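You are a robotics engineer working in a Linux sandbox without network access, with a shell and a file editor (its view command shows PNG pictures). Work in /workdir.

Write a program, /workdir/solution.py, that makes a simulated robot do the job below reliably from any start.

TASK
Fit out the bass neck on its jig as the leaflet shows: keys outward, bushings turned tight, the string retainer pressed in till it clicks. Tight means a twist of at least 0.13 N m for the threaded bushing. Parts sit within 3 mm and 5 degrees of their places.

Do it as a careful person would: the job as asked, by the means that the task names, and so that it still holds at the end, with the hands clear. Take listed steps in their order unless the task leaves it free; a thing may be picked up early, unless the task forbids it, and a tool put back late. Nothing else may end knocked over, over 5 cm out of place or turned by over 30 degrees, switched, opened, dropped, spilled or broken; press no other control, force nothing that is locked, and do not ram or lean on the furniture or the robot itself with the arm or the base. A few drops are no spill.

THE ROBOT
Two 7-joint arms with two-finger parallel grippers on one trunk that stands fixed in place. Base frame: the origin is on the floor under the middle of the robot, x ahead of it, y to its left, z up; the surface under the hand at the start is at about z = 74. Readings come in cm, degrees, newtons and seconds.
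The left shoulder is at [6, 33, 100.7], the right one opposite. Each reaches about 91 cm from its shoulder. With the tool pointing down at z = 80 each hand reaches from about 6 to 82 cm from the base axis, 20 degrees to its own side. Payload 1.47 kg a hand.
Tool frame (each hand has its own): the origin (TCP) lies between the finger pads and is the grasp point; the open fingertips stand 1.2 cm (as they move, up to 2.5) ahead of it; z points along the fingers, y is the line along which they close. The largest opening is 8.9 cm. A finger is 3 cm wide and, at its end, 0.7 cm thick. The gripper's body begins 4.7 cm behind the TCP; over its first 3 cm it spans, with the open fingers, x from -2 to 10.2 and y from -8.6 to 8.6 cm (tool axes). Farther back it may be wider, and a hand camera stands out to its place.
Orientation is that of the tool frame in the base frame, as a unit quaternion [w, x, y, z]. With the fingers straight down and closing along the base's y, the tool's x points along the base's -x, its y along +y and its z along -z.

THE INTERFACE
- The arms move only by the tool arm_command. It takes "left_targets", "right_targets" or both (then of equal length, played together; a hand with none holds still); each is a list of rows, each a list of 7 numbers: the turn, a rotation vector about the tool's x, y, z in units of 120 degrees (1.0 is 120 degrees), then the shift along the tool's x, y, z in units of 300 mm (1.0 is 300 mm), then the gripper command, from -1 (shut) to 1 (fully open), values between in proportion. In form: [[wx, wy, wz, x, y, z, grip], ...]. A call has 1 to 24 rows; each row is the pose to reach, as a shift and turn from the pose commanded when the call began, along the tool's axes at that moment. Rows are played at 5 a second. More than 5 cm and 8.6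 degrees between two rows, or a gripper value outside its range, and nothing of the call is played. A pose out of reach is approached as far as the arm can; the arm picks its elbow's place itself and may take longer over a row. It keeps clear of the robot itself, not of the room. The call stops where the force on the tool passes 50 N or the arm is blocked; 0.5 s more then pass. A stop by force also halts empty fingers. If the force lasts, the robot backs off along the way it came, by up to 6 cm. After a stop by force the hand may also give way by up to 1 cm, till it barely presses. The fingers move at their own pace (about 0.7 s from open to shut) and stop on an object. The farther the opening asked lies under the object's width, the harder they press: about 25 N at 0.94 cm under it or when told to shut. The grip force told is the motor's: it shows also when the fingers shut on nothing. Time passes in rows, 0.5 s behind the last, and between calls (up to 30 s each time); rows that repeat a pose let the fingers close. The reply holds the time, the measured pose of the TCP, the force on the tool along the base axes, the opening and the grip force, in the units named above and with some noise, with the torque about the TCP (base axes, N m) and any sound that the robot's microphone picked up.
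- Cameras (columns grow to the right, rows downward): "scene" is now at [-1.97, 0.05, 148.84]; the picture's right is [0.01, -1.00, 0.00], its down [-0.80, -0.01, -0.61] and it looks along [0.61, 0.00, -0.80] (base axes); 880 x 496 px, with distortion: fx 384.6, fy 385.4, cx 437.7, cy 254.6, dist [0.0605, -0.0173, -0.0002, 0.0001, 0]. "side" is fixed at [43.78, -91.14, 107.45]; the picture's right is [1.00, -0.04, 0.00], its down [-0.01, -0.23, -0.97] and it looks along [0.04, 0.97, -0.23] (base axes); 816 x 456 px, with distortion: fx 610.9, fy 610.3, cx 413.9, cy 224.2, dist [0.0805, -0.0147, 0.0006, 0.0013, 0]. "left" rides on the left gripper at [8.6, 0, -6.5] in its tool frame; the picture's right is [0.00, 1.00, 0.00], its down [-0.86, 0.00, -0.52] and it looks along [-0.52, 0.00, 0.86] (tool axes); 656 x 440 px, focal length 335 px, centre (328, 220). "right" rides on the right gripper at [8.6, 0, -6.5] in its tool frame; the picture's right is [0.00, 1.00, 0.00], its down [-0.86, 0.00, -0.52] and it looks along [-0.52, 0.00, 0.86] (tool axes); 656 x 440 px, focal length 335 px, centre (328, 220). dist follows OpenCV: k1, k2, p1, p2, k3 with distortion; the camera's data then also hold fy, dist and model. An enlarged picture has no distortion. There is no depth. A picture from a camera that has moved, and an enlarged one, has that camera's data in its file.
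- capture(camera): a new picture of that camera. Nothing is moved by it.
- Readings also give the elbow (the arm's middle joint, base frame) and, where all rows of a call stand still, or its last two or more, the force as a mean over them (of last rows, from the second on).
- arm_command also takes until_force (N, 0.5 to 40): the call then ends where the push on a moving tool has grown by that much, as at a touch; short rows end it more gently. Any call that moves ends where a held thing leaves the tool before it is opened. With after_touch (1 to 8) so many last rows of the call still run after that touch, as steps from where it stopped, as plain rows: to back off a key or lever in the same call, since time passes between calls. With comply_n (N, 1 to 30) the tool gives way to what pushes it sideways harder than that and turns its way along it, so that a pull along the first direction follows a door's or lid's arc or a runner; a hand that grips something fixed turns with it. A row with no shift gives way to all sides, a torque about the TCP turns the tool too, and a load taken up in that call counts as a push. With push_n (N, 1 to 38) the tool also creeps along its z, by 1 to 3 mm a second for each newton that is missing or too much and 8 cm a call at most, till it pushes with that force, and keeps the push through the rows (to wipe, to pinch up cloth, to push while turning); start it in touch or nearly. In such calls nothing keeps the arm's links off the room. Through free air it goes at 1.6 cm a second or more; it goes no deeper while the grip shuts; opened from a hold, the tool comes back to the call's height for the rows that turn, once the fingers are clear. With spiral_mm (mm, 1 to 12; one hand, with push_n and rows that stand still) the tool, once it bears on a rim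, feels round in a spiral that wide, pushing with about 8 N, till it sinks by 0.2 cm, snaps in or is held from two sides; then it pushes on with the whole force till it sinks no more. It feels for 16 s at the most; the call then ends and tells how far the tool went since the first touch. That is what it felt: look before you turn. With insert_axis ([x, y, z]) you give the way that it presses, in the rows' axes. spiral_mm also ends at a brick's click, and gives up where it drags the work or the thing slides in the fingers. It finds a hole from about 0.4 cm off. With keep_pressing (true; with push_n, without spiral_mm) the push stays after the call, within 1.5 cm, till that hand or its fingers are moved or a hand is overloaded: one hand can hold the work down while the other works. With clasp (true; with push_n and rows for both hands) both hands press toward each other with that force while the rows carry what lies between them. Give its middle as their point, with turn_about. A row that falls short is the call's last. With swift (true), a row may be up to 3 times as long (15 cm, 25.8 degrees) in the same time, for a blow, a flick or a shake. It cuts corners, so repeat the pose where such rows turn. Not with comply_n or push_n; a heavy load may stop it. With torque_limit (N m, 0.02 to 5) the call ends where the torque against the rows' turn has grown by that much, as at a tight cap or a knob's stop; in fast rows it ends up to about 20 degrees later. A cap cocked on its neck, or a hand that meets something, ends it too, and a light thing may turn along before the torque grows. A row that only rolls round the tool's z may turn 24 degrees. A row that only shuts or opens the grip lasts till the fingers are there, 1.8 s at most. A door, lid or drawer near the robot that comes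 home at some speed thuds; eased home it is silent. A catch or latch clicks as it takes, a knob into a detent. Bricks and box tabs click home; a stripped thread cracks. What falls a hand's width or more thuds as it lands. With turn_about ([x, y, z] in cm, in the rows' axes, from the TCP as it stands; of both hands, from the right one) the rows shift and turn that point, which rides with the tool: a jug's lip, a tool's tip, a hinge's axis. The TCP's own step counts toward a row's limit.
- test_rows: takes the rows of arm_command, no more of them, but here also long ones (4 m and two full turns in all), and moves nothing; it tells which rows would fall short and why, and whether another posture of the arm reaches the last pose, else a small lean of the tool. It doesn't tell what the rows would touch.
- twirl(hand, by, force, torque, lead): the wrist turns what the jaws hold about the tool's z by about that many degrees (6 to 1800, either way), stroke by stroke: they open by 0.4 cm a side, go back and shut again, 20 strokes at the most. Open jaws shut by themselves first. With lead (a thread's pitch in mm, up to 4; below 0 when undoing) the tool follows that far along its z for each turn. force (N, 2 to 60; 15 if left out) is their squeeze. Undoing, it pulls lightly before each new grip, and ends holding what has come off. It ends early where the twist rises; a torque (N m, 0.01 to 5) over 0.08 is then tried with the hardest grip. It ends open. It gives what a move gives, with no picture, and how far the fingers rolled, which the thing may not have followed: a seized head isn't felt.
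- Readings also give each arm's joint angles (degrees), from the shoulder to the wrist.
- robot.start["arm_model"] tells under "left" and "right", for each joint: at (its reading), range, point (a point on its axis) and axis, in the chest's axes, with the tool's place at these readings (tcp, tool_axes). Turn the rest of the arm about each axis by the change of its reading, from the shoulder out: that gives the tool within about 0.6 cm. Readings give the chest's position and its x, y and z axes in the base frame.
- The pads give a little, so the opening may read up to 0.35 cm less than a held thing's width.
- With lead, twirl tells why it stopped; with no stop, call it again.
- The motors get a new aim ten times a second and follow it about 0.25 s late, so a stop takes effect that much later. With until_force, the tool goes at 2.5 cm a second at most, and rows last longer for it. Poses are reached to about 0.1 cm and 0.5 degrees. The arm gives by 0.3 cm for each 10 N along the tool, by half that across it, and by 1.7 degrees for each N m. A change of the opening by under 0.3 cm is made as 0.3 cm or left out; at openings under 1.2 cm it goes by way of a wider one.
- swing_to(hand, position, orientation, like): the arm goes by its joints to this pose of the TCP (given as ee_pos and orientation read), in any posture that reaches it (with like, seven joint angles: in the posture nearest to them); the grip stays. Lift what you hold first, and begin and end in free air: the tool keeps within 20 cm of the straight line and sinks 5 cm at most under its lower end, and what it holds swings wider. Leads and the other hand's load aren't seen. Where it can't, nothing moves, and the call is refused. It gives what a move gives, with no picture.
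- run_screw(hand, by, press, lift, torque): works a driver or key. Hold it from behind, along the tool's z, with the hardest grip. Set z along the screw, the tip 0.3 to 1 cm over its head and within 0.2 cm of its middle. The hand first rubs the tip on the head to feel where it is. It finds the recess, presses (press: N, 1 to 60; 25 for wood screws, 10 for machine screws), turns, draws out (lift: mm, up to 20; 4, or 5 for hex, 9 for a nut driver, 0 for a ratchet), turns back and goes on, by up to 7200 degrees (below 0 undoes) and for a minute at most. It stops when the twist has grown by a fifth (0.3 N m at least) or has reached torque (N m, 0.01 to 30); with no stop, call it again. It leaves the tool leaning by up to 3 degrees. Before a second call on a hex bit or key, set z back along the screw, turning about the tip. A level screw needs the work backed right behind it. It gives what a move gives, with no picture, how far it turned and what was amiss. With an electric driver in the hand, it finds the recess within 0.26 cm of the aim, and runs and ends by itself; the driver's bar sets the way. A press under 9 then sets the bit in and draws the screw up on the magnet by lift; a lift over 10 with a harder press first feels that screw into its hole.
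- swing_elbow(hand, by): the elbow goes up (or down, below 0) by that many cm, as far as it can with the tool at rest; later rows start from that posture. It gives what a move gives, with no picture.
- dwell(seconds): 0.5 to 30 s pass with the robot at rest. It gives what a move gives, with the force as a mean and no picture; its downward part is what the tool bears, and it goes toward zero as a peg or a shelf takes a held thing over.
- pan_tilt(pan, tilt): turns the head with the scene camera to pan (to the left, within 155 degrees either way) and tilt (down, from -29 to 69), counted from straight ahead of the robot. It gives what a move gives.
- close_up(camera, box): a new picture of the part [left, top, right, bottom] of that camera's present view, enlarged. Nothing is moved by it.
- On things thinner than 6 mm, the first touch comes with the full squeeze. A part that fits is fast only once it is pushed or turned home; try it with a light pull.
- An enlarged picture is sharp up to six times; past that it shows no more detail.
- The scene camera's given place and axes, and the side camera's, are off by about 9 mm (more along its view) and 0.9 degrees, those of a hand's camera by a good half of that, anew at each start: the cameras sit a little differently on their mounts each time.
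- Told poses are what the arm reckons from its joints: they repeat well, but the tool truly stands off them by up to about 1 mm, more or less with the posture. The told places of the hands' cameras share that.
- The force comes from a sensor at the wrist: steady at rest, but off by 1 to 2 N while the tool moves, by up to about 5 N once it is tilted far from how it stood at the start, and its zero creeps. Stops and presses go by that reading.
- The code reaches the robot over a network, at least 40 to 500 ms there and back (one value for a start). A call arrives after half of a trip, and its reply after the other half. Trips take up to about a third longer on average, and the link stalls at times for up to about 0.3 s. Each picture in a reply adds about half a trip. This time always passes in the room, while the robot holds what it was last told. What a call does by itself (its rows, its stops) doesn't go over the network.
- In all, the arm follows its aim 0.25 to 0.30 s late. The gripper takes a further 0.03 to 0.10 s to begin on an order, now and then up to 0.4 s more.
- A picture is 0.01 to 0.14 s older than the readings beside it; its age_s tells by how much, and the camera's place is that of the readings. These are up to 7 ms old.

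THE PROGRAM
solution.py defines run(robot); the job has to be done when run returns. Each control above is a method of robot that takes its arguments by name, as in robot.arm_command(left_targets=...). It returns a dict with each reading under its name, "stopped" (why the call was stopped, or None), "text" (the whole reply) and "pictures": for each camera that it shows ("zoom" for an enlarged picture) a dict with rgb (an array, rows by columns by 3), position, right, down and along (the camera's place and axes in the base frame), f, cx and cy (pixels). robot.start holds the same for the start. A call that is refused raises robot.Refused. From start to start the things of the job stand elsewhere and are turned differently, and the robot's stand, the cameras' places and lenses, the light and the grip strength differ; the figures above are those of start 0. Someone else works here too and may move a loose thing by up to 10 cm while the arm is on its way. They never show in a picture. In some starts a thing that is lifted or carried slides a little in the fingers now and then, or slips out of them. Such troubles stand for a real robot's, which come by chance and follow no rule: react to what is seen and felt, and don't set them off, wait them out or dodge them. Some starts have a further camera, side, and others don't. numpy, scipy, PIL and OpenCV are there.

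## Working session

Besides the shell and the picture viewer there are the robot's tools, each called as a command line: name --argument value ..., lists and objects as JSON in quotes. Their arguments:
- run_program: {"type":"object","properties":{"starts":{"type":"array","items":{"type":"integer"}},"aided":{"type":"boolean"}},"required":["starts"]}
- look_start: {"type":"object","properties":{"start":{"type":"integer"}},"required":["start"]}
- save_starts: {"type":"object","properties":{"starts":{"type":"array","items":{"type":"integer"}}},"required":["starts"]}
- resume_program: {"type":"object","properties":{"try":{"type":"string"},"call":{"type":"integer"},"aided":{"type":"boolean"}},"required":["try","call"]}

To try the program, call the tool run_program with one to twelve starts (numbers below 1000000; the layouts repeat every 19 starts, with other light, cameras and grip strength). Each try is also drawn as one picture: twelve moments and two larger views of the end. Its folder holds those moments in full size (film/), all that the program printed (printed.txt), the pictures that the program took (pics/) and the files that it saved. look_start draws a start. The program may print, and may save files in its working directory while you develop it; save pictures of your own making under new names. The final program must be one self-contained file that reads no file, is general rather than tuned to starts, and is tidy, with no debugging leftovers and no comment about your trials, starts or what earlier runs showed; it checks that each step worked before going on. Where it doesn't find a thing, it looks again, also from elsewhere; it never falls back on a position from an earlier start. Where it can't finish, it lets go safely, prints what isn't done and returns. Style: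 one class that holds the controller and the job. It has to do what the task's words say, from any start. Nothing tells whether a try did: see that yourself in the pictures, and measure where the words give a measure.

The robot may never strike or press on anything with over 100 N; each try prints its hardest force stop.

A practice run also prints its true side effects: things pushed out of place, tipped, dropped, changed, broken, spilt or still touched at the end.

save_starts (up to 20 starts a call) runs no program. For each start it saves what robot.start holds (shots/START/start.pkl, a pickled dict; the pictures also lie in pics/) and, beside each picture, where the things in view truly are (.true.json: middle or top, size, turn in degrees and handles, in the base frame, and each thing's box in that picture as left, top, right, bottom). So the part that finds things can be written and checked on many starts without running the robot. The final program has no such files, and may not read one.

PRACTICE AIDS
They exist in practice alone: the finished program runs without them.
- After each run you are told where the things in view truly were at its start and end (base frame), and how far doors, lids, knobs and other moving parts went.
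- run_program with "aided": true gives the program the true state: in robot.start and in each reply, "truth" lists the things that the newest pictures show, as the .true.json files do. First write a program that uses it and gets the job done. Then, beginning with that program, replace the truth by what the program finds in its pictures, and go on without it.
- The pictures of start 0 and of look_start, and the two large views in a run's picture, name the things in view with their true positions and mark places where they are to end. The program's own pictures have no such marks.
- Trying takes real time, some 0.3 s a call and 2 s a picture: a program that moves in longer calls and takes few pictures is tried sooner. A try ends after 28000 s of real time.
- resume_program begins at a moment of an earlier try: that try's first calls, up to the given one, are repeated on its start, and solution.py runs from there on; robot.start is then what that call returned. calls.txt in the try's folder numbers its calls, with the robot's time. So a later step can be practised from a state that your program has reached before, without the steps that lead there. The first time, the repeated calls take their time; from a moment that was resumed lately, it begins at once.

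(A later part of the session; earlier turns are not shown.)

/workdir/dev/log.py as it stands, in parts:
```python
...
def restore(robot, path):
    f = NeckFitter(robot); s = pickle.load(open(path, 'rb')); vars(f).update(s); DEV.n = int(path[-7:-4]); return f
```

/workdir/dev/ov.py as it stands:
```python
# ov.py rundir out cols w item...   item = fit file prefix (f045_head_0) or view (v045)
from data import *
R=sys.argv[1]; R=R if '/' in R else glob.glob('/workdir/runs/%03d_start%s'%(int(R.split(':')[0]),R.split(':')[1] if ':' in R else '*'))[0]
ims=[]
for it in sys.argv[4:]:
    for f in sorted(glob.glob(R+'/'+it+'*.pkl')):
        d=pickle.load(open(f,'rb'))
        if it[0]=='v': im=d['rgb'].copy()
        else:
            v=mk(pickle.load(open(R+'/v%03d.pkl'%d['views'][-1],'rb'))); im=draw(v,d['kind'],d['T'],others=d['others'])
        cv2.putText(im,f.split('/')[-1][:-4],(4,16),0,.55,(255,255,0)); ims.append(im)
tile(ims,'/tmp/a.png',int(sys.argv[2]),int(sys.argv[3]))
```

run_program --starts '[0]'

```text
start 0: the program ran to its end; ended at 219 s after 133 calls; force stops 0; side effects: none; picture: runs/008_start0/film.png
truly, at the start (base frame, cm): machine head middle [61.9, 34.4, 76.4], turned -137.0 degrees; machine head middle [63.5, 19.8, 76.4], turned -17.0 degrees; machine head middle [44.7, 5.8, 76.4], turned 143.0 degrees; machine head middle [39.4, 27.0, 76.4], turned -82.0 degrees; bass neck middle [69.1, -11.1, 75.0], turned -92.0 degrees; bone nut middle [46.7, 12.8, 74.6], turned -101.0 degrees; threaded bushing middle [37.8, -20.2, 74.8], turned 78.0 degrees; threaded bushing middle [48.6, -16.7, 74.8], turned -25.0 degrees; threaded bushing middle [47.4, -6.8, 74.8], turned 141.0 degrees; threaded bushing middle [38.5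, -2.5, 74.8], turned -157.0 degrees; string retainer middle [50.7, -32.2, 74.8], turned -6.0 degrees; bushing board middle [43.3, -22.5, 74.9], turned -90.0 degrees; power lead middle [47.5, -46.2, 74.2]; power plug middle [58.7, -44.1, 74.5], turned 90.0 degrees; burnt valve middle [45.8, 54.0, 79.2], turned -90.0 degrees
truly, at the end (base frame, cm): machine head middle [60.9, 18.5, 77.6], turned 90.0 degrees; machine head middle [51.7, 18.5, 77.6], turned -90.0 degrees; machine head middle [51.7, 13.5, 77.6], turned -90.0 degrees; machine head middle [60.9, 13.5, 77.6], turned 90.0 degrees; bass neck middle [56.4, -2.2, 77.6], turned -90.0 degrees; bone nut middle [46.7, 12.8, 74.6], turned -101.0 degrees; threaded bushing middle [37.8, -20.2, 74.8], turned 78.0 degrees; threaded bushing middle [48.6, -16.7, 74.8], turned -25.0 degrees; threaded bushing middle [47.4, -6.8, 74.8], turned 141.0 degrees; threaded bushing middle [38.5, -2.5, 74.8], turned -157.0 degrees; string retainer middle [50.7, -32.2, 74.8], turned -6.0 degrees; power lead middle [47.5, -46.2, 74.2]; patch lead middle [47.3, -54.7, 74.3]; power lead middle [47.5, -63.4, 74.2]; bushing board middle [43.3, -22.5, 74.9], turned -90.0 degrees; power plug middle [58.7, -44.1, 74.5], turned 90.0 degrees
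real 116s
```

```bash
cd /workdir
grep -v 'swing' runs/008_start0/log.txt | sed -n '6,200p' | grep -E 'sight_held|lower|resight|==|neck|#1[12]' | sed 's/ arm_c//; s/ q \[[^]]*\]//' | cut -c1-210 | tail -62; cd dev; python3 ov.py 8 3 600 f12 f13 v12
```

```text
   fit sight_held head [50] sup 0.77 [53.77 18.54 75.77] yaw -89.1 d [-0.04  0.07 -0.02 -0.69 -0.75 -0.88]
   fit resight jig [50] sup 0.76 [56.3  16.01 74.  ] yaw -89.9 d [-0.    0.01  0.    0.    0.   -0.06]
#51 88s move<lower l n=2  [53.78 18.5  80.84] yaw 16.6 tilt 1.5 w 0.87 F [0.1, 0.1, -1.0] M [-0.01, 0.02, 0.0] 
#52 90s move<lower l n=6 {'until_force': 4} [53.78 18.48 80.52] yaw 16.6 tilt 1.5 w 0.87 F [-0.5, 0.2, 0.0] M [-0.05, 0.0, -0.01] stopped in row 3 (left hand): TOUCH
   fit sight_held head [53] sup 0.82 [53.77 18.43 75.72] yaw -89.5 d [-0.01  0.    0.    0.    0.    0.2 ]
   fit sight_held head [53] sup 0.76 [53.79 18.5  75.73] yaw -88.7 d [-0.04  0.07 -0.02 -0.61 -0.79 -0.98]
   fit resight jig [53] sup 0.78 [56.3  15.98 74.  ] yaw -89.9 d [ 0.02  0.01  0.    0.    0.   -0.05]
#54 91s move<lower l n=2  [53.79 18.5  80.82] yaw 16.1 tilt 1.7 w 0.87 F [-0.2, 0.3, -0.8] M [-0.04, -0.02, -0.01] 
#55 92s move<lower l n=6 {'until_force': 4} [53.78 18.47 80.5 ] yaw 16.1 tilt 1.7 w 0.87 F [-0.2, -0.2, -0.4] M [-0.06, 0.0, -0.01] stopped in row 4 (left hand): TOUCH
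   fit sight_held head [56] sup 0.81 [53.77 18.45 75.7 ] yaw -90.0 d [ 0.01  0.    0.   -0.   -0.    0.07]
   fit sight_held head [56] sup 0.75 [53.76 18.52 75.76] yaw -89.3 d [-0.01  0.07 -0.06 -0.82 -0.34 -0.83]
   fit resight jig [56] sup 0.75 [56.28 16.   74.  ] yaw -89.9 d [ 0.   -0.    0.    0.    0.   -0.04]
#57 94s move<lower l n=2  [53.89 18.56 80.79] yaw 16.1 tilt 1.7 w 0.87 F [-0.1, 0.0, -0.7] M [0.0, -0.01, 0.0] 
#58 95s move<lower l n=6 {'until_force': 4} [53.91 18.51 80.6 ] yaw 16.4 tilt 1.5 w 0.87 F [0.0, 0.2, -0.2] M [-0.03, -0.06, 0.0] stopped in row 3 (left hand): TOUCH
   fit sight_held head [59] sup 0.81 [53.9 18.5 75.8] yaw -89.4 d [-0.02  0.    0.    0.   -0.    0.38]
   fit sight_held head [59] sup 0.78 [53.92 18.55 75.81] yaw -89.0 d [-0.04  0.06 -0.01 -0.41 -0.68 -0.75]
   fit resight jig [59] sup 0.77 [56.29 15.99 74.  ] yaw -89.9 d [ 0.01  0.    0.    0.    0.   -0.02]
#60 96s move<lower l n=2  [53.8  18.5  80.77] yaw 16.3 tilt 1.5 w 0.87 F [-0.1, 0.2, -1.1] M [-0.03, -0.03, 0.0] 
#61 98s move<lower l n=6 {'until_force': 4} [53.87 18.48 80.58] yaw 16.3 tilt 1.3 w 0.87 F [0.0, 0.3, -0.1] M [-0.09, -0.04, 0.0] stopped in row 4 (left hand): TOUCH
   fit sight_held head [62] sup 0.81 [53.87 18.48 75.78] yaw -89.3 d [ 0.  -0.   0.   0.   0.   0.2]
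   fit sight_held head [62] sup 0.79 [53.89 18.51 75.79] yaw -89.0 d [-0.03  0.03 -0.01 -0.34 -0.61 -0.51]
   fit resight jig [62] sup 0.79 [56.24 15.99 74.  ] yaw -89.9 d [ 0.02 -0.05  0.    0.    0.    0.  ]
#63 99s move<lower l n=2  [53.76 18.41 80.76] yaw 15.7 tilt 1.3 w 0.87 F [0.0, 0.1, -0.7] M [-0.01, 0.0, 0.0] 
#64 101s move<lower l n=6 {'until_force': 4} [53.76 18.42 80.14] yaw 15.7 tilt 1.3 w 0.87 F [0.0, 0.5, 0.1] M [-0.04, 0.03, -0.01] stopped in row 5 (left hand): TOUCH
== fit_head (-2.5, 2.5) call 66
   fit sight_held head [77] sup 0.72 [58.77 18.54 76.6 ] yaw 89.4 d [ 0.01 -0.04  0.   -0.   -0.   -0.6 ]
   fit sight_held head [77] sup 0.76 [58.72 18.43 76.71] yaw 90.6 d [-0.02  0.1  -0.11 -1.19 -2.05 -0.6 ]
   fit resight jig [77] sup 0.92 [56.32 16.01 74.  ] yaw -89.9 d [-0.    0.03  0.    0.    0.   -0.01]
#78 126s move<lower l n=2  [58.78 18.48 80.87] yaw -179.4 tilt 0.3 w 0.87 F [-0.1, -0.3, -0.8] M [0.04, -0.02, 0.0] 
#79 128s move<lower l n=6 {'until_force': 4} [58.86 18.47 80.08] yaw -179.4 tilt 0.3 w 0.87 F [0.1, 0.4, 0.5] M [-0.07, -0.01, 0.0] stopped in row 6 (left hand): TOUCH
== fit_head (2.5, -2.5) call 81
   fit sight_held head [93] sup 0.66 [53.85 13.47 76.65] yaw -89.5 d [-0.01 -0.01  0.   -0.    0.    0.22]
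   fit sight_held head [93] sup 0.75 [53.91 13.39 76.76] yaw -90.5 d [-0.02 -0.08 -0.11  1.07 -1.74  0.82]
   fit resight jig [93] sup 0.84 [56.26 16.03 74.  ] yaw -89.8 d [-0.03 -0.03  0.    0.    0.    0.05]
#94 156s move<lower l n=2  [53.87 13.58 80.71] yaw 16.2 tilt 1.9 w 0.87 F [-0.1, 0.2, -0.8] M [-0.04, -0.02, 0.0] 
#95 158s move<lower l n=6 {'until_force': 4} [53.95 13.51 80.1 ] yaw 16.1 tilt 1.9 w 0.87 F [-0.4, 0.2, 0.3] M [-0.03, -0.02, -0.01] stopped in row 5 (left hand): TOUCH
== fit_head (2.5, 2.5) call 97
   fit sight_held head [109] sup 0.71 [58.86 13.53 76.62] yaw 90.0 d [ 0.02 -0.03  0.   -0.   -0.   -0.05]
   fit sight_held head [109] sup 0.77 [58.8  13.56 76.75] yaw 89.5 d [-0.02 -0.05 -0.13  0.5  -2.19  0.54]
   fit resight jig [109] sup 0.96 [56.31 16.03 74.  ] yaw -90.0 d [-0.03  0.03  0.    0.    0.   -0.13]
#110 182s move<lower l n=2  [58.74 13.54 80.87] yaw -164.9 tilt 0.3 w 0.87 F [0.2, 0.3, -0.8] M [-0.05, 0.04, -0.01] 
#111 183s move<lower l n=6 {'until_force': 4} [58.8  13.49 80.1 ] yaw -164.9 tilt 0.3 w 0.87 F [0.1, 0.0, 0.0] M [-0.03, -0.03, 0.0] stopped in row 6 (left hand): TOUCH
#112 185s grip<release l n=2  [58.79 13.5  80.11] yaw -164.9 tilt 0.3 w 1.88 F [0.0, 0.2, 0.2] M [-0.04, 0.01, 0.0] 
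#113 186s move<release l n=3  [58.72 13.51 83.12] yaw -164.9 tilt 0.3 w 1.88 F [0.1, 0.2, -0.2] M [-0.03, 0.01, -0.01] 
== fit_neck () call 113
#114 187s move<rise l n=3  [58.79 13.5  88.06] yaw -164.9 tilt 0.2 w 1.88 F [-0.2, 0.4, -0.4] M [-0.06, -0.02, -0.01] 
#117 196s move<travel r n=3  [ 68.98 -10.7   80.37] yaw -93.0 tilt 0.1 w 6.67 F [-0.3, -0.1, -0.4] M [0.02, -0.03, -0.01] 
   fit take neck [118] sup 0.98 [69.89  7.15 74.  ] yaw -92.4 d [-0.03 -0.04  0.    0.    0.    0.58]
   fit take neck [118] sup 0.98 [69.89  7.15 74.  ] yaw -92.4 d [-0. -0.  0.  0.  0.  0.]
#119 199s move<take r n=2 {'until_force': 5} [ 69.11 -10.84  76.52] yaw -92.5 tilt 0.4 w 6.67 F [-0.5, 0.0, -0.1] M [0.0, -0.07, 0.0] 
#120 200s grip<take r n=2  [ 69.12 -10.84  76.54] yaw -92.6 tilt 0.4 w 4.81 F [0.3, 0.0, -0.1] M [0.02, -0.03, -0.07] 
#121 201s move<take r n=3  [ 69.09 -10.86  78.01] yaw -92.6 tilt 0.4 w 4.81 F [-0.5, -0.4, -3.9] M [0.07, -0.07, -0.02] 
   fit sight_held neck [122] sup 0.90 [69.9   7.14 75.44] yaw -92.6 d [-0.02 -0.02  0.   -0.    0.   -0.16]
   fit sight_held neck [122] sup 0.93 [69.93  7.17 75.51] yaw -92.7 d [ 0.04  0.01 -0.07  0.13  0.13  0.29]
#123 204s move<carry r n=10  [56.31 -2.09 83.66] yaw -89.7 tilt 0.5 w 4.81 F [-0.2, 0.0, -3.9] M [0.02, -0.02, -0.01] 
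   fit sight_held neck [124] sup 0.86 [56.27 15.95 81.21] yaw -89.8 d [-0.    0.02  0.   -0.   -0.    0.06]
   fit sight_held neck [124] sup 0.90 [56.24 15.99 81.31] yaw -89.7 d [ 0.04 -0.02 -0.1  -0.05  0.2  -0.13]
#125 206s move<lower r n=2  [56.29 -2.03 83.41] yaw -89.7 tilt 0.5 w 4.81 F [-0.2, 0.1, -3.4] M [-0.01, -0.03, -0.01] 
#126 210s move<lower r n=20 {'until_force': 4} [56.33 -2.05 79.15] yaw -89.9 tilt 0.3 w 4.81 F [0.5, 0.3, -2.3] M [0.08, -0.03, -0.05] stopped in row 20 (right hand): TOUCH
#128 212s grip<release r n=2  [56.33 -2.05 79.15] yaw -89.9 tilt 0.3 w 5.83 F [-0.3, -0.4, -0.3] M [0.06, -0.04, 0.0] 
#129 213s move<release r n=3  [56.35 -2.03 82.15] yaw -89.9 tilt 0.3 w 5.83 F [-0.8, -0.4, -0.4] M [0.06, -0.11, -0.01] 
   fit fit_neck neck [133] sup 0.71 [56.29 15.51 77.26] yaw -89.6 d [ 0.53 -0.08  0.66 -0.19 -3.72  0.49]
```

View /tmp/a.png

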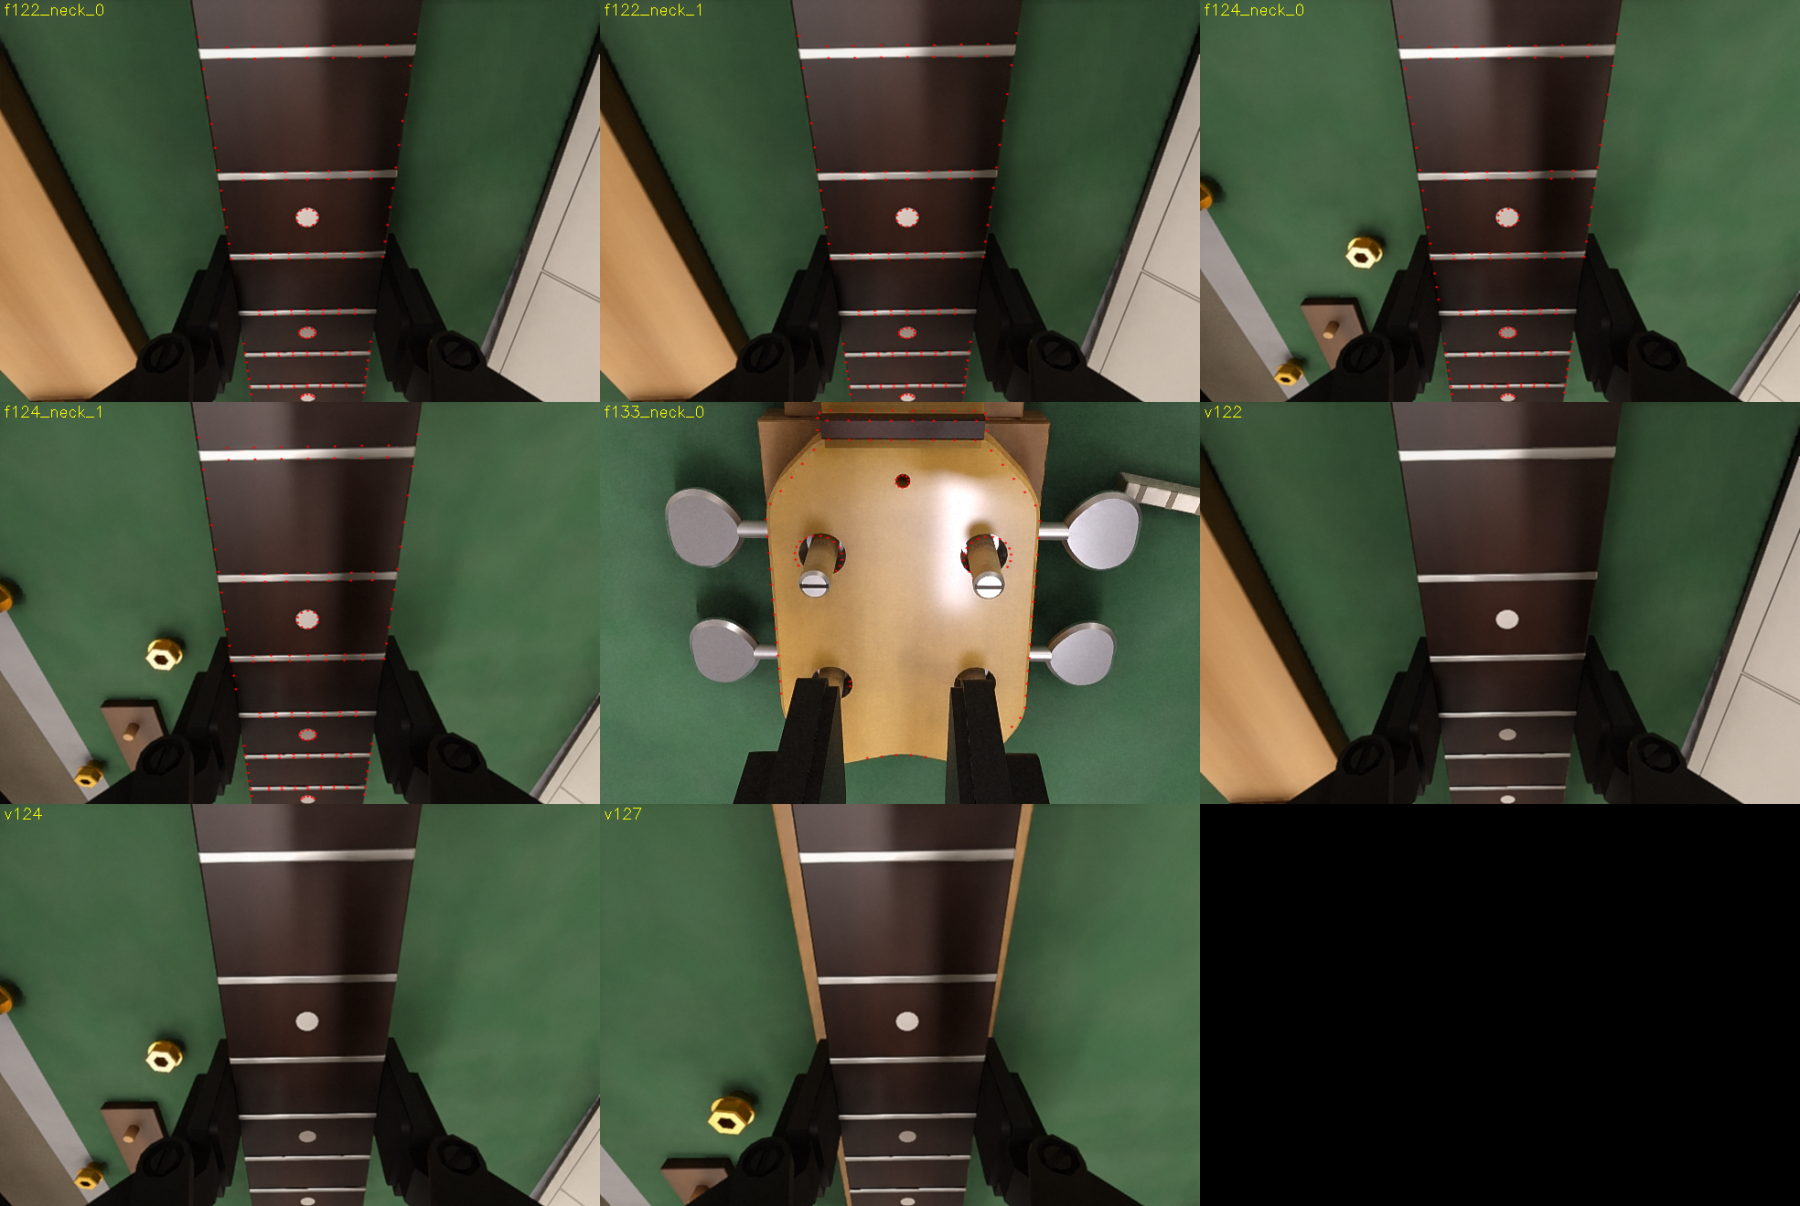

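```bash
cd /workdir; cat build.sh; wc -l src/*.py dev/*.py; cat src/a_geometry.py src/b_shapes.py
```

```text
#!/bin/sh
# build.sh [dev files]: solution.py = src/*.py + the dev files given
cd /workdir; cat src/*.py "$@" > solution.py; cat src/*.py > lib.py; python3 -c "import solution"
   83 src/a_geometry.py
  151 src/b_shapes.py
  249 src/c_vision.py
   55 src/c_zgrasps.py
  181 src/d_motion.py
   71 src/e_finding.py
  163 src/f_handling.py
   48 src/g_job.py
   13 dev/cal.py
   22 dev/cal2.py
   17 dev/chk.py
   31 dev/collect.py
   32 dev/colour_unused.py
   30 dev/data.py
   18 dev/det.py
   13 dev/det2.py
   27 dev/e.py
   17 dev/headfit.py
   47 dev/headfit2.py
   60 dev/log.py
   12 dev/ov.py
    5 dev/t1.py
   27 dev/t10.py
   22 dev/t2.py
    8 dev/t3.py
   35 dev/t4.py
    4 dev/t5.py
   22 dev/t6.py
   15 dev/t7.py
   32 dev/t8.py
   11 dev/t9.py
 1521 total
"""Fit out a bass neck on its jig: machine heads, neck, bushings, nut and string retainer.

Lengths are in cm, angles in degrees, and poses are 4 x 4 matrices. Every part has a small edge
model. The hand cameras are calibrated on the jig, parts are found by matching their models to
the pictures, and each part is measured again in the fingers before it is put in.
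"""
from types import SimpleNamespace

import cv2
import numpy as np
from numpy.linalg import inv, norm
from scipy import fft
from scipy.optimize import least_squares
from scipy.spatial import ConvexHull, KDTree
from scipy.spatial.transform import Rotation

TABLE = 74.0
HANDS = ("left", "right")
SIDE = {"left": 1, "right": -1}
OTHER = {"left": "right", "right": "left"}
FREE_AIR = 14.0  # the TCP's height over the table at which the fingers clear all the work


# ---------------------------------------------------------------------------------- poses

def pose(x=0.0, y=0.0, z=0.0, yaw=0.0, pitch=0.0, roll=0.0):
    result = np.eye(4)
    result[:3, :3] = Rotation.from_euler("ZYX", [yaw, pitch, roll], degrees=True).as_matrix()
    result[:3, 3] = x, y, z
    return result


def step(vector):
    """The pose given by a shift and a rotation vector."""
    result = np.eye(4)
    result[:3, :3] = cv2.Rodrigues(np.radians(np.asarray(vector[3:], float)))[0]
    result[:3, 3] = vector[:3]
    return result


def between(a, b):
    """The shift and rotation vector that lead from pose a to pose b, in the axes of a."""
    change = inv(a) @ b
    return np.r_[change[:3, 3], Rotation.from_matrix(change[:3, :3]).as_rotvec(degrees=True)]


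def apply(frame, points):
    return np.asarray(points, float) @ frame[:3, :3].T + frame[:3, 3]


def moved(frame, x=0.0, y=0.0, z=0.0):
    """The pose shifted along the base axes."""
    result = frame.copy()
    result[:3, 3] += x, y, z
    return result


def at_height(frame, z):
    return moved(frame, z=z - frame[2, 3])


def downward(x, y, z, yaw):
    """A tool pose with the fingers down; at yaw 0 the camera is on the robot's side."""
    return pose(x, y, z, yaw, pitch=180)


def yaw_of(frame):
    return np.degrees(np.arctan2(-frame[0, 1], frame[1, 1]))


def wrap(angle, period=360):
    return (angle + period / 2) % period - period / 2


def angle(a, b):
    return np.degrees(np.arccos(np.clip(np.dot(a, b) / norm(a) / norm(b), -1, 1)))


def apart(a, b):
    """The level distance of two poses."""
    return norm(a[:2, 3] - b[:2, 3])


# --------------------------------------------------------------------------------- shapes

def circle(radius, x=0.0, y=0.0, count=24):
    turn = np.arange(count) * 2 * np.pi / count
    return np.c_[x + radius * np.sin(turn), y + radius * np.cos(turn)]


def hexagon(across_flats):
    return circle(across_flats / np.sqrt(3), count=6)


def rectangle(length, width, x=0.0, y=0.0):
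    return np.array([[-1, -1], [1, -1], [1, 1], [-1, 1]]) * [length / 2, width / 2] + [x, y]


def level(outline, *heights):
    """The corners of an outline at each of the heights."""
    return np.vstack([np.c_[outline, np.full(len(outline), z)] for z in heights])


def make_shape(solids, loops=(), lines=(), spacing=0.25, creases=True):
    """Sample the edges of convex solids, and of loops and lines drawn on their top faces."""
    edges, planes = [], []
    for corners in solids:
        hull = ConvexHull(corners)
        planes.append(np.unique(hull.equations.round(4), axis=0))
        for face, neighbours in enumerate(hull.neighbors):
            for corner, other in enumerate(neighbours):
                normals = hull.equations[[face, other], :3]
                if face < other and angle(*normals) > 2:
                    edges.append((*corners[np.delete(hull.simplices[face], corner)], *normals))
    up = np.array([0.0, 0.0, 1.0])
    for loop in loops:
        edges += [(a, b, up, up) for a, b in zip(loop, np.roll(loop, -1, axis=0))]
    for line in lines:
        edges += [(a, b, up, up) for a, b in zip(line[:-1], line[1:])]
    samples = []
    for a, b, first, second in edges:
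        a, b = np.array(a, float), np.array(b, float)
        count = int(np.ceil(norm(b - a) / spacing))
        crisp = creases and not 1 < angle(first, second) < 35
        samples += [(*(a + (b - a) * (i + 0.5) / count), *(b - a) / norm(b - a), *first, *second,
                     crisp, norm(b - a) / count) for i in range(count)]
    samples = np.array(samples)
    return SimpleNamespace(points=samples[:, 0:3], tangents=samples[:, 3:6], planes=planes,
                           normals=samples[:, 6:12].reshape(-1, 2, 3), crisp=samples[:, 12] > 0,
                           lengths=samples[:, 13], solids=solids, corners=np.vstack(solids))


# The jig and the neck have their origin amid the four pockets or holes, with x toward the heel.
POSTS = [(-2.5, -2.5), (-2.5, 2.5), (2.5, -2.5), (2.5, 2.5)]
PLATE_TOP, POCKET_FLOOR = 1.7, 1.2
BODY_TOP, POST_TOP = 1.4, 4.87
HEADSTOCK_TOP, FRETBOARD_TOP = 1.47, 2.1
NECK_SEAT = POCKET_FLOOR + BODY_TOP
RETAINER_HOLE, NUT_SLOT, NECK_BALANCE, CRADLE = 4.9, 7.16, 18.0, 39.0


def jig_shape():
    solids = [level(rectangle(11.97, 9.18), 0, PLATE_TOP), level(rectangle(37.2, 7.54, 24.4), 0, 1.2),
              level(rectangle(3.96, 6.3, CRADLE), 1.2, NECK_SEAT),
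              *(level(rectangle(3.96, 0.7, CRADLE, y), 1.2, 3.45) for y in (-3.43, 3.43))]
    pockets = [level(rectangle(3.08, 2.48, x, y), PLATE_TOP) for x, y in POSTS]
    screws = [level(circle(0.33, x, y, 12), 1.3) for x in (7.9, 42.02) for y in (-2.78, 2.78)]
    return make_shape(solids, pockets + screws, spacing=0.4)


def neck_shape():
    frets = 7.47 + 53.3 * (1 - 2 ** (-np.arange(19) / 12))
    board = np.array([(7.5, -2.14), (43, -2.75), (43, 2.75), (7.5, 2.14)])
    half = np.array([(-5.9, 0), (-6.4, 2.7), (-3.8, 4.25), (4, 3.9), (6, 2.2), (7.5, 2.14)])
    solids = [level(board, 0.6, FRETBOARD_TOP), level(rectangle(0.5, 4.28, 6.56), 1.3, FRETBOARD_TOP)]
    holes = [level(circle(0.71, x, y, 20), HEADSTOCK_TOP) for x, y in POSTS]
    holes.append(level(circle(0.19, RETAINER_HOLE, 0, 10), HEADSTOCK_TOP))
    dots = [level(circle(0.31, frets[n - 1:n + 1].mean(), y, 10), FRETBOARD_TOP)
            for n, y in ((3, 0), (5, 0), (7, 0), (9, 0), (12, -0.9), (12, 0.9), (15, 0), (17, 0))]
    wires = [[(x + side, -1.9, 2.15), (x + side, 1.9, 2.15)] for x in frets[1:] for side in (-0.11, 0.11)]
    rim = [level(half[:5] * [1, side], HEADSTOCK_TOP) for side in (-1, 1)]
    return make_shape(solids, holes + dots, wires + rim, spacing=0.6)


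def head_shape():
    """A machine head: origin under the post, key along -y."""
    turn = np.arange(28) * 2 * np.pi / 28
    radius = 1.207 - 0.068 * np.cos(2 * turn) - 0.064 * np.cos(3 * turn)
    face, rim = (np.c_[r * np.sin(turn), -4.172 - r * np.cos(turn)] for r in (radius, radius + 0.167))
    body = np.r_[level(rectangle(2.96, 2.38), 0.02), level(rectangle(2.91, 2.34), BODY_TOP)]
    cap = np.r_[level(circle(0.45), 4.73), level(circle(0.36), POST_TOP)]
    shaft = level(circle(0.25, 0, 0.97, 16), -3.3, -1.0)[:, [0, 2, 1]]
    key = np.r_[level(face, 0.72, 1.233), level(rim, 0.9, 1.046)]
    slot = [[(x, -0.3, POST_TOP), (x, 0.3, POST_TOP)] for x in (-0.06, 0.06)]
    return make_shape([body, level(circle(0.42), 1.0, 4.76), cap, shaft, key], lines=slot)


def bushing_shape():
    """A bushing: origin under the barrel, two flats facing x."""
    return make_shape([level(circle(0.6), 0, 0.6), level(circle(0.99), 0.6, 0.78),
                       np.r_[level(hexagon(1.7), 0.78, 1.52), level(hexagon(1.57), 1.6)]],
                      [level(hexagon(0.835), 1.6)], spacing=0.2)


def nut_shape():
    marks = [[(-0.25, y + side, 1.2), (0.25, y + side, 1.2)]
             for y in (-1.65, -0.55, 0.55, 1.65) for side in (-0.13, 0.13)]
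    return make_shape([level(rectangle(0.6, 4.4), 0, 1.2)], lines=marks, spacing=0.2)


def retainer_shape():
    """The string retainer: origin in the middle of its head, pin along -z."""
    return make_shape([np.r_[level(circle(0.8), -0.3, 0.3), level(circle(0.7), -0.4, 0.4)],
                       level(circle(0.5), -0.7, -0.4), level(circle(0.2, count=12), -1.6, -0.7)],
                      spacing=0.12, creases=False)


SHAPES = {"jig": jig_shape(), "neck": neck_shape(), "head": head_shape(), "bushing": bushing_shape(),
          "nut": nut_shape(), "retainer": retainer_shape(),
          "board": make_shape([level(rectangle(21, 4), 0, 0.8)], spacing=0.5)}
# For each loose thing: how many there are, the least score of a match, its turns and how it rests.
LOOSE = {"neck": (1, 0.45, range(0, 360, 3), [pose()]),
         "board": (1, 0.7, range(0, 180, 3), [pose()]),
         "head": (4, 0.4, range(0, 360, 5), [pose()]),
         "bushing": (4, 0.4, range(0, 60, 10), [pose()]),
         "nut": (1, 0.36, range(0, 180, 5), [pose()]),
         "retainer": (1, 0.33, range(0, 360, 10), [pose(z=0.8, pitch=90), pose(z=0.4, pitch=180)])}
TINTS = {"bushing": np.array([0.7, 0.3, -1.0]), "nut": np.array([0.0, 0.0, 1.0]),
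         "retainer": np.array([0.0, -1.3, 0.0])}
SPANS = {"head": 12, "bushing": 5, "nut": 6, "retainer": 5, "neck": 20}  # the height of a close picture
WORK_AREA = np.array([(-29, -20.5, 0), (51, 25, 0)])  # the bench round the jig, in the jig's axes

CAMERA_MOUNT = pose(8.63, 0, -6.48, pitch=-31.15) @ pose(yaw=90)


def tip_ahead(opening):
    """How far the fingertips stand ahead of the TCP."""
    return np.interp(opening, [0, 1.07, 2.2, 3.6, 5.28, 7.08, 8.87], [2.45, 2.5, 2.48, 2.39, 2.2, 1.79, 1.2])


def hand_boxes(opening):
    """The hand as boxes (low corner, high corner) in the tool frame, the fingers first."""
    tip, inner = tip_ahead(opening), opening / 2
    boxes = []
    for thickness, near, far in ((0.75, 0, 1.8), (1.3, 1.8, 3.5), (3.0, 3.5, 5), (4.2, 5, 8)):
        boxes += [[(-1.5, inner, tip - far), (1.5, inner + thickness, tip - near)],
                  [(-1.5, -inner - thickness, tip - far), (1.5, -inner, tip - near)]]
    return np.array(boxes + [[(-2, -5, -12), (10.5, 5, -4.7)]])


def box_planes(low, high):
    return np.c_[np.r_[np.eye(3), -np.eye(3)], np.r_[-np.asarray(high), low]]
```

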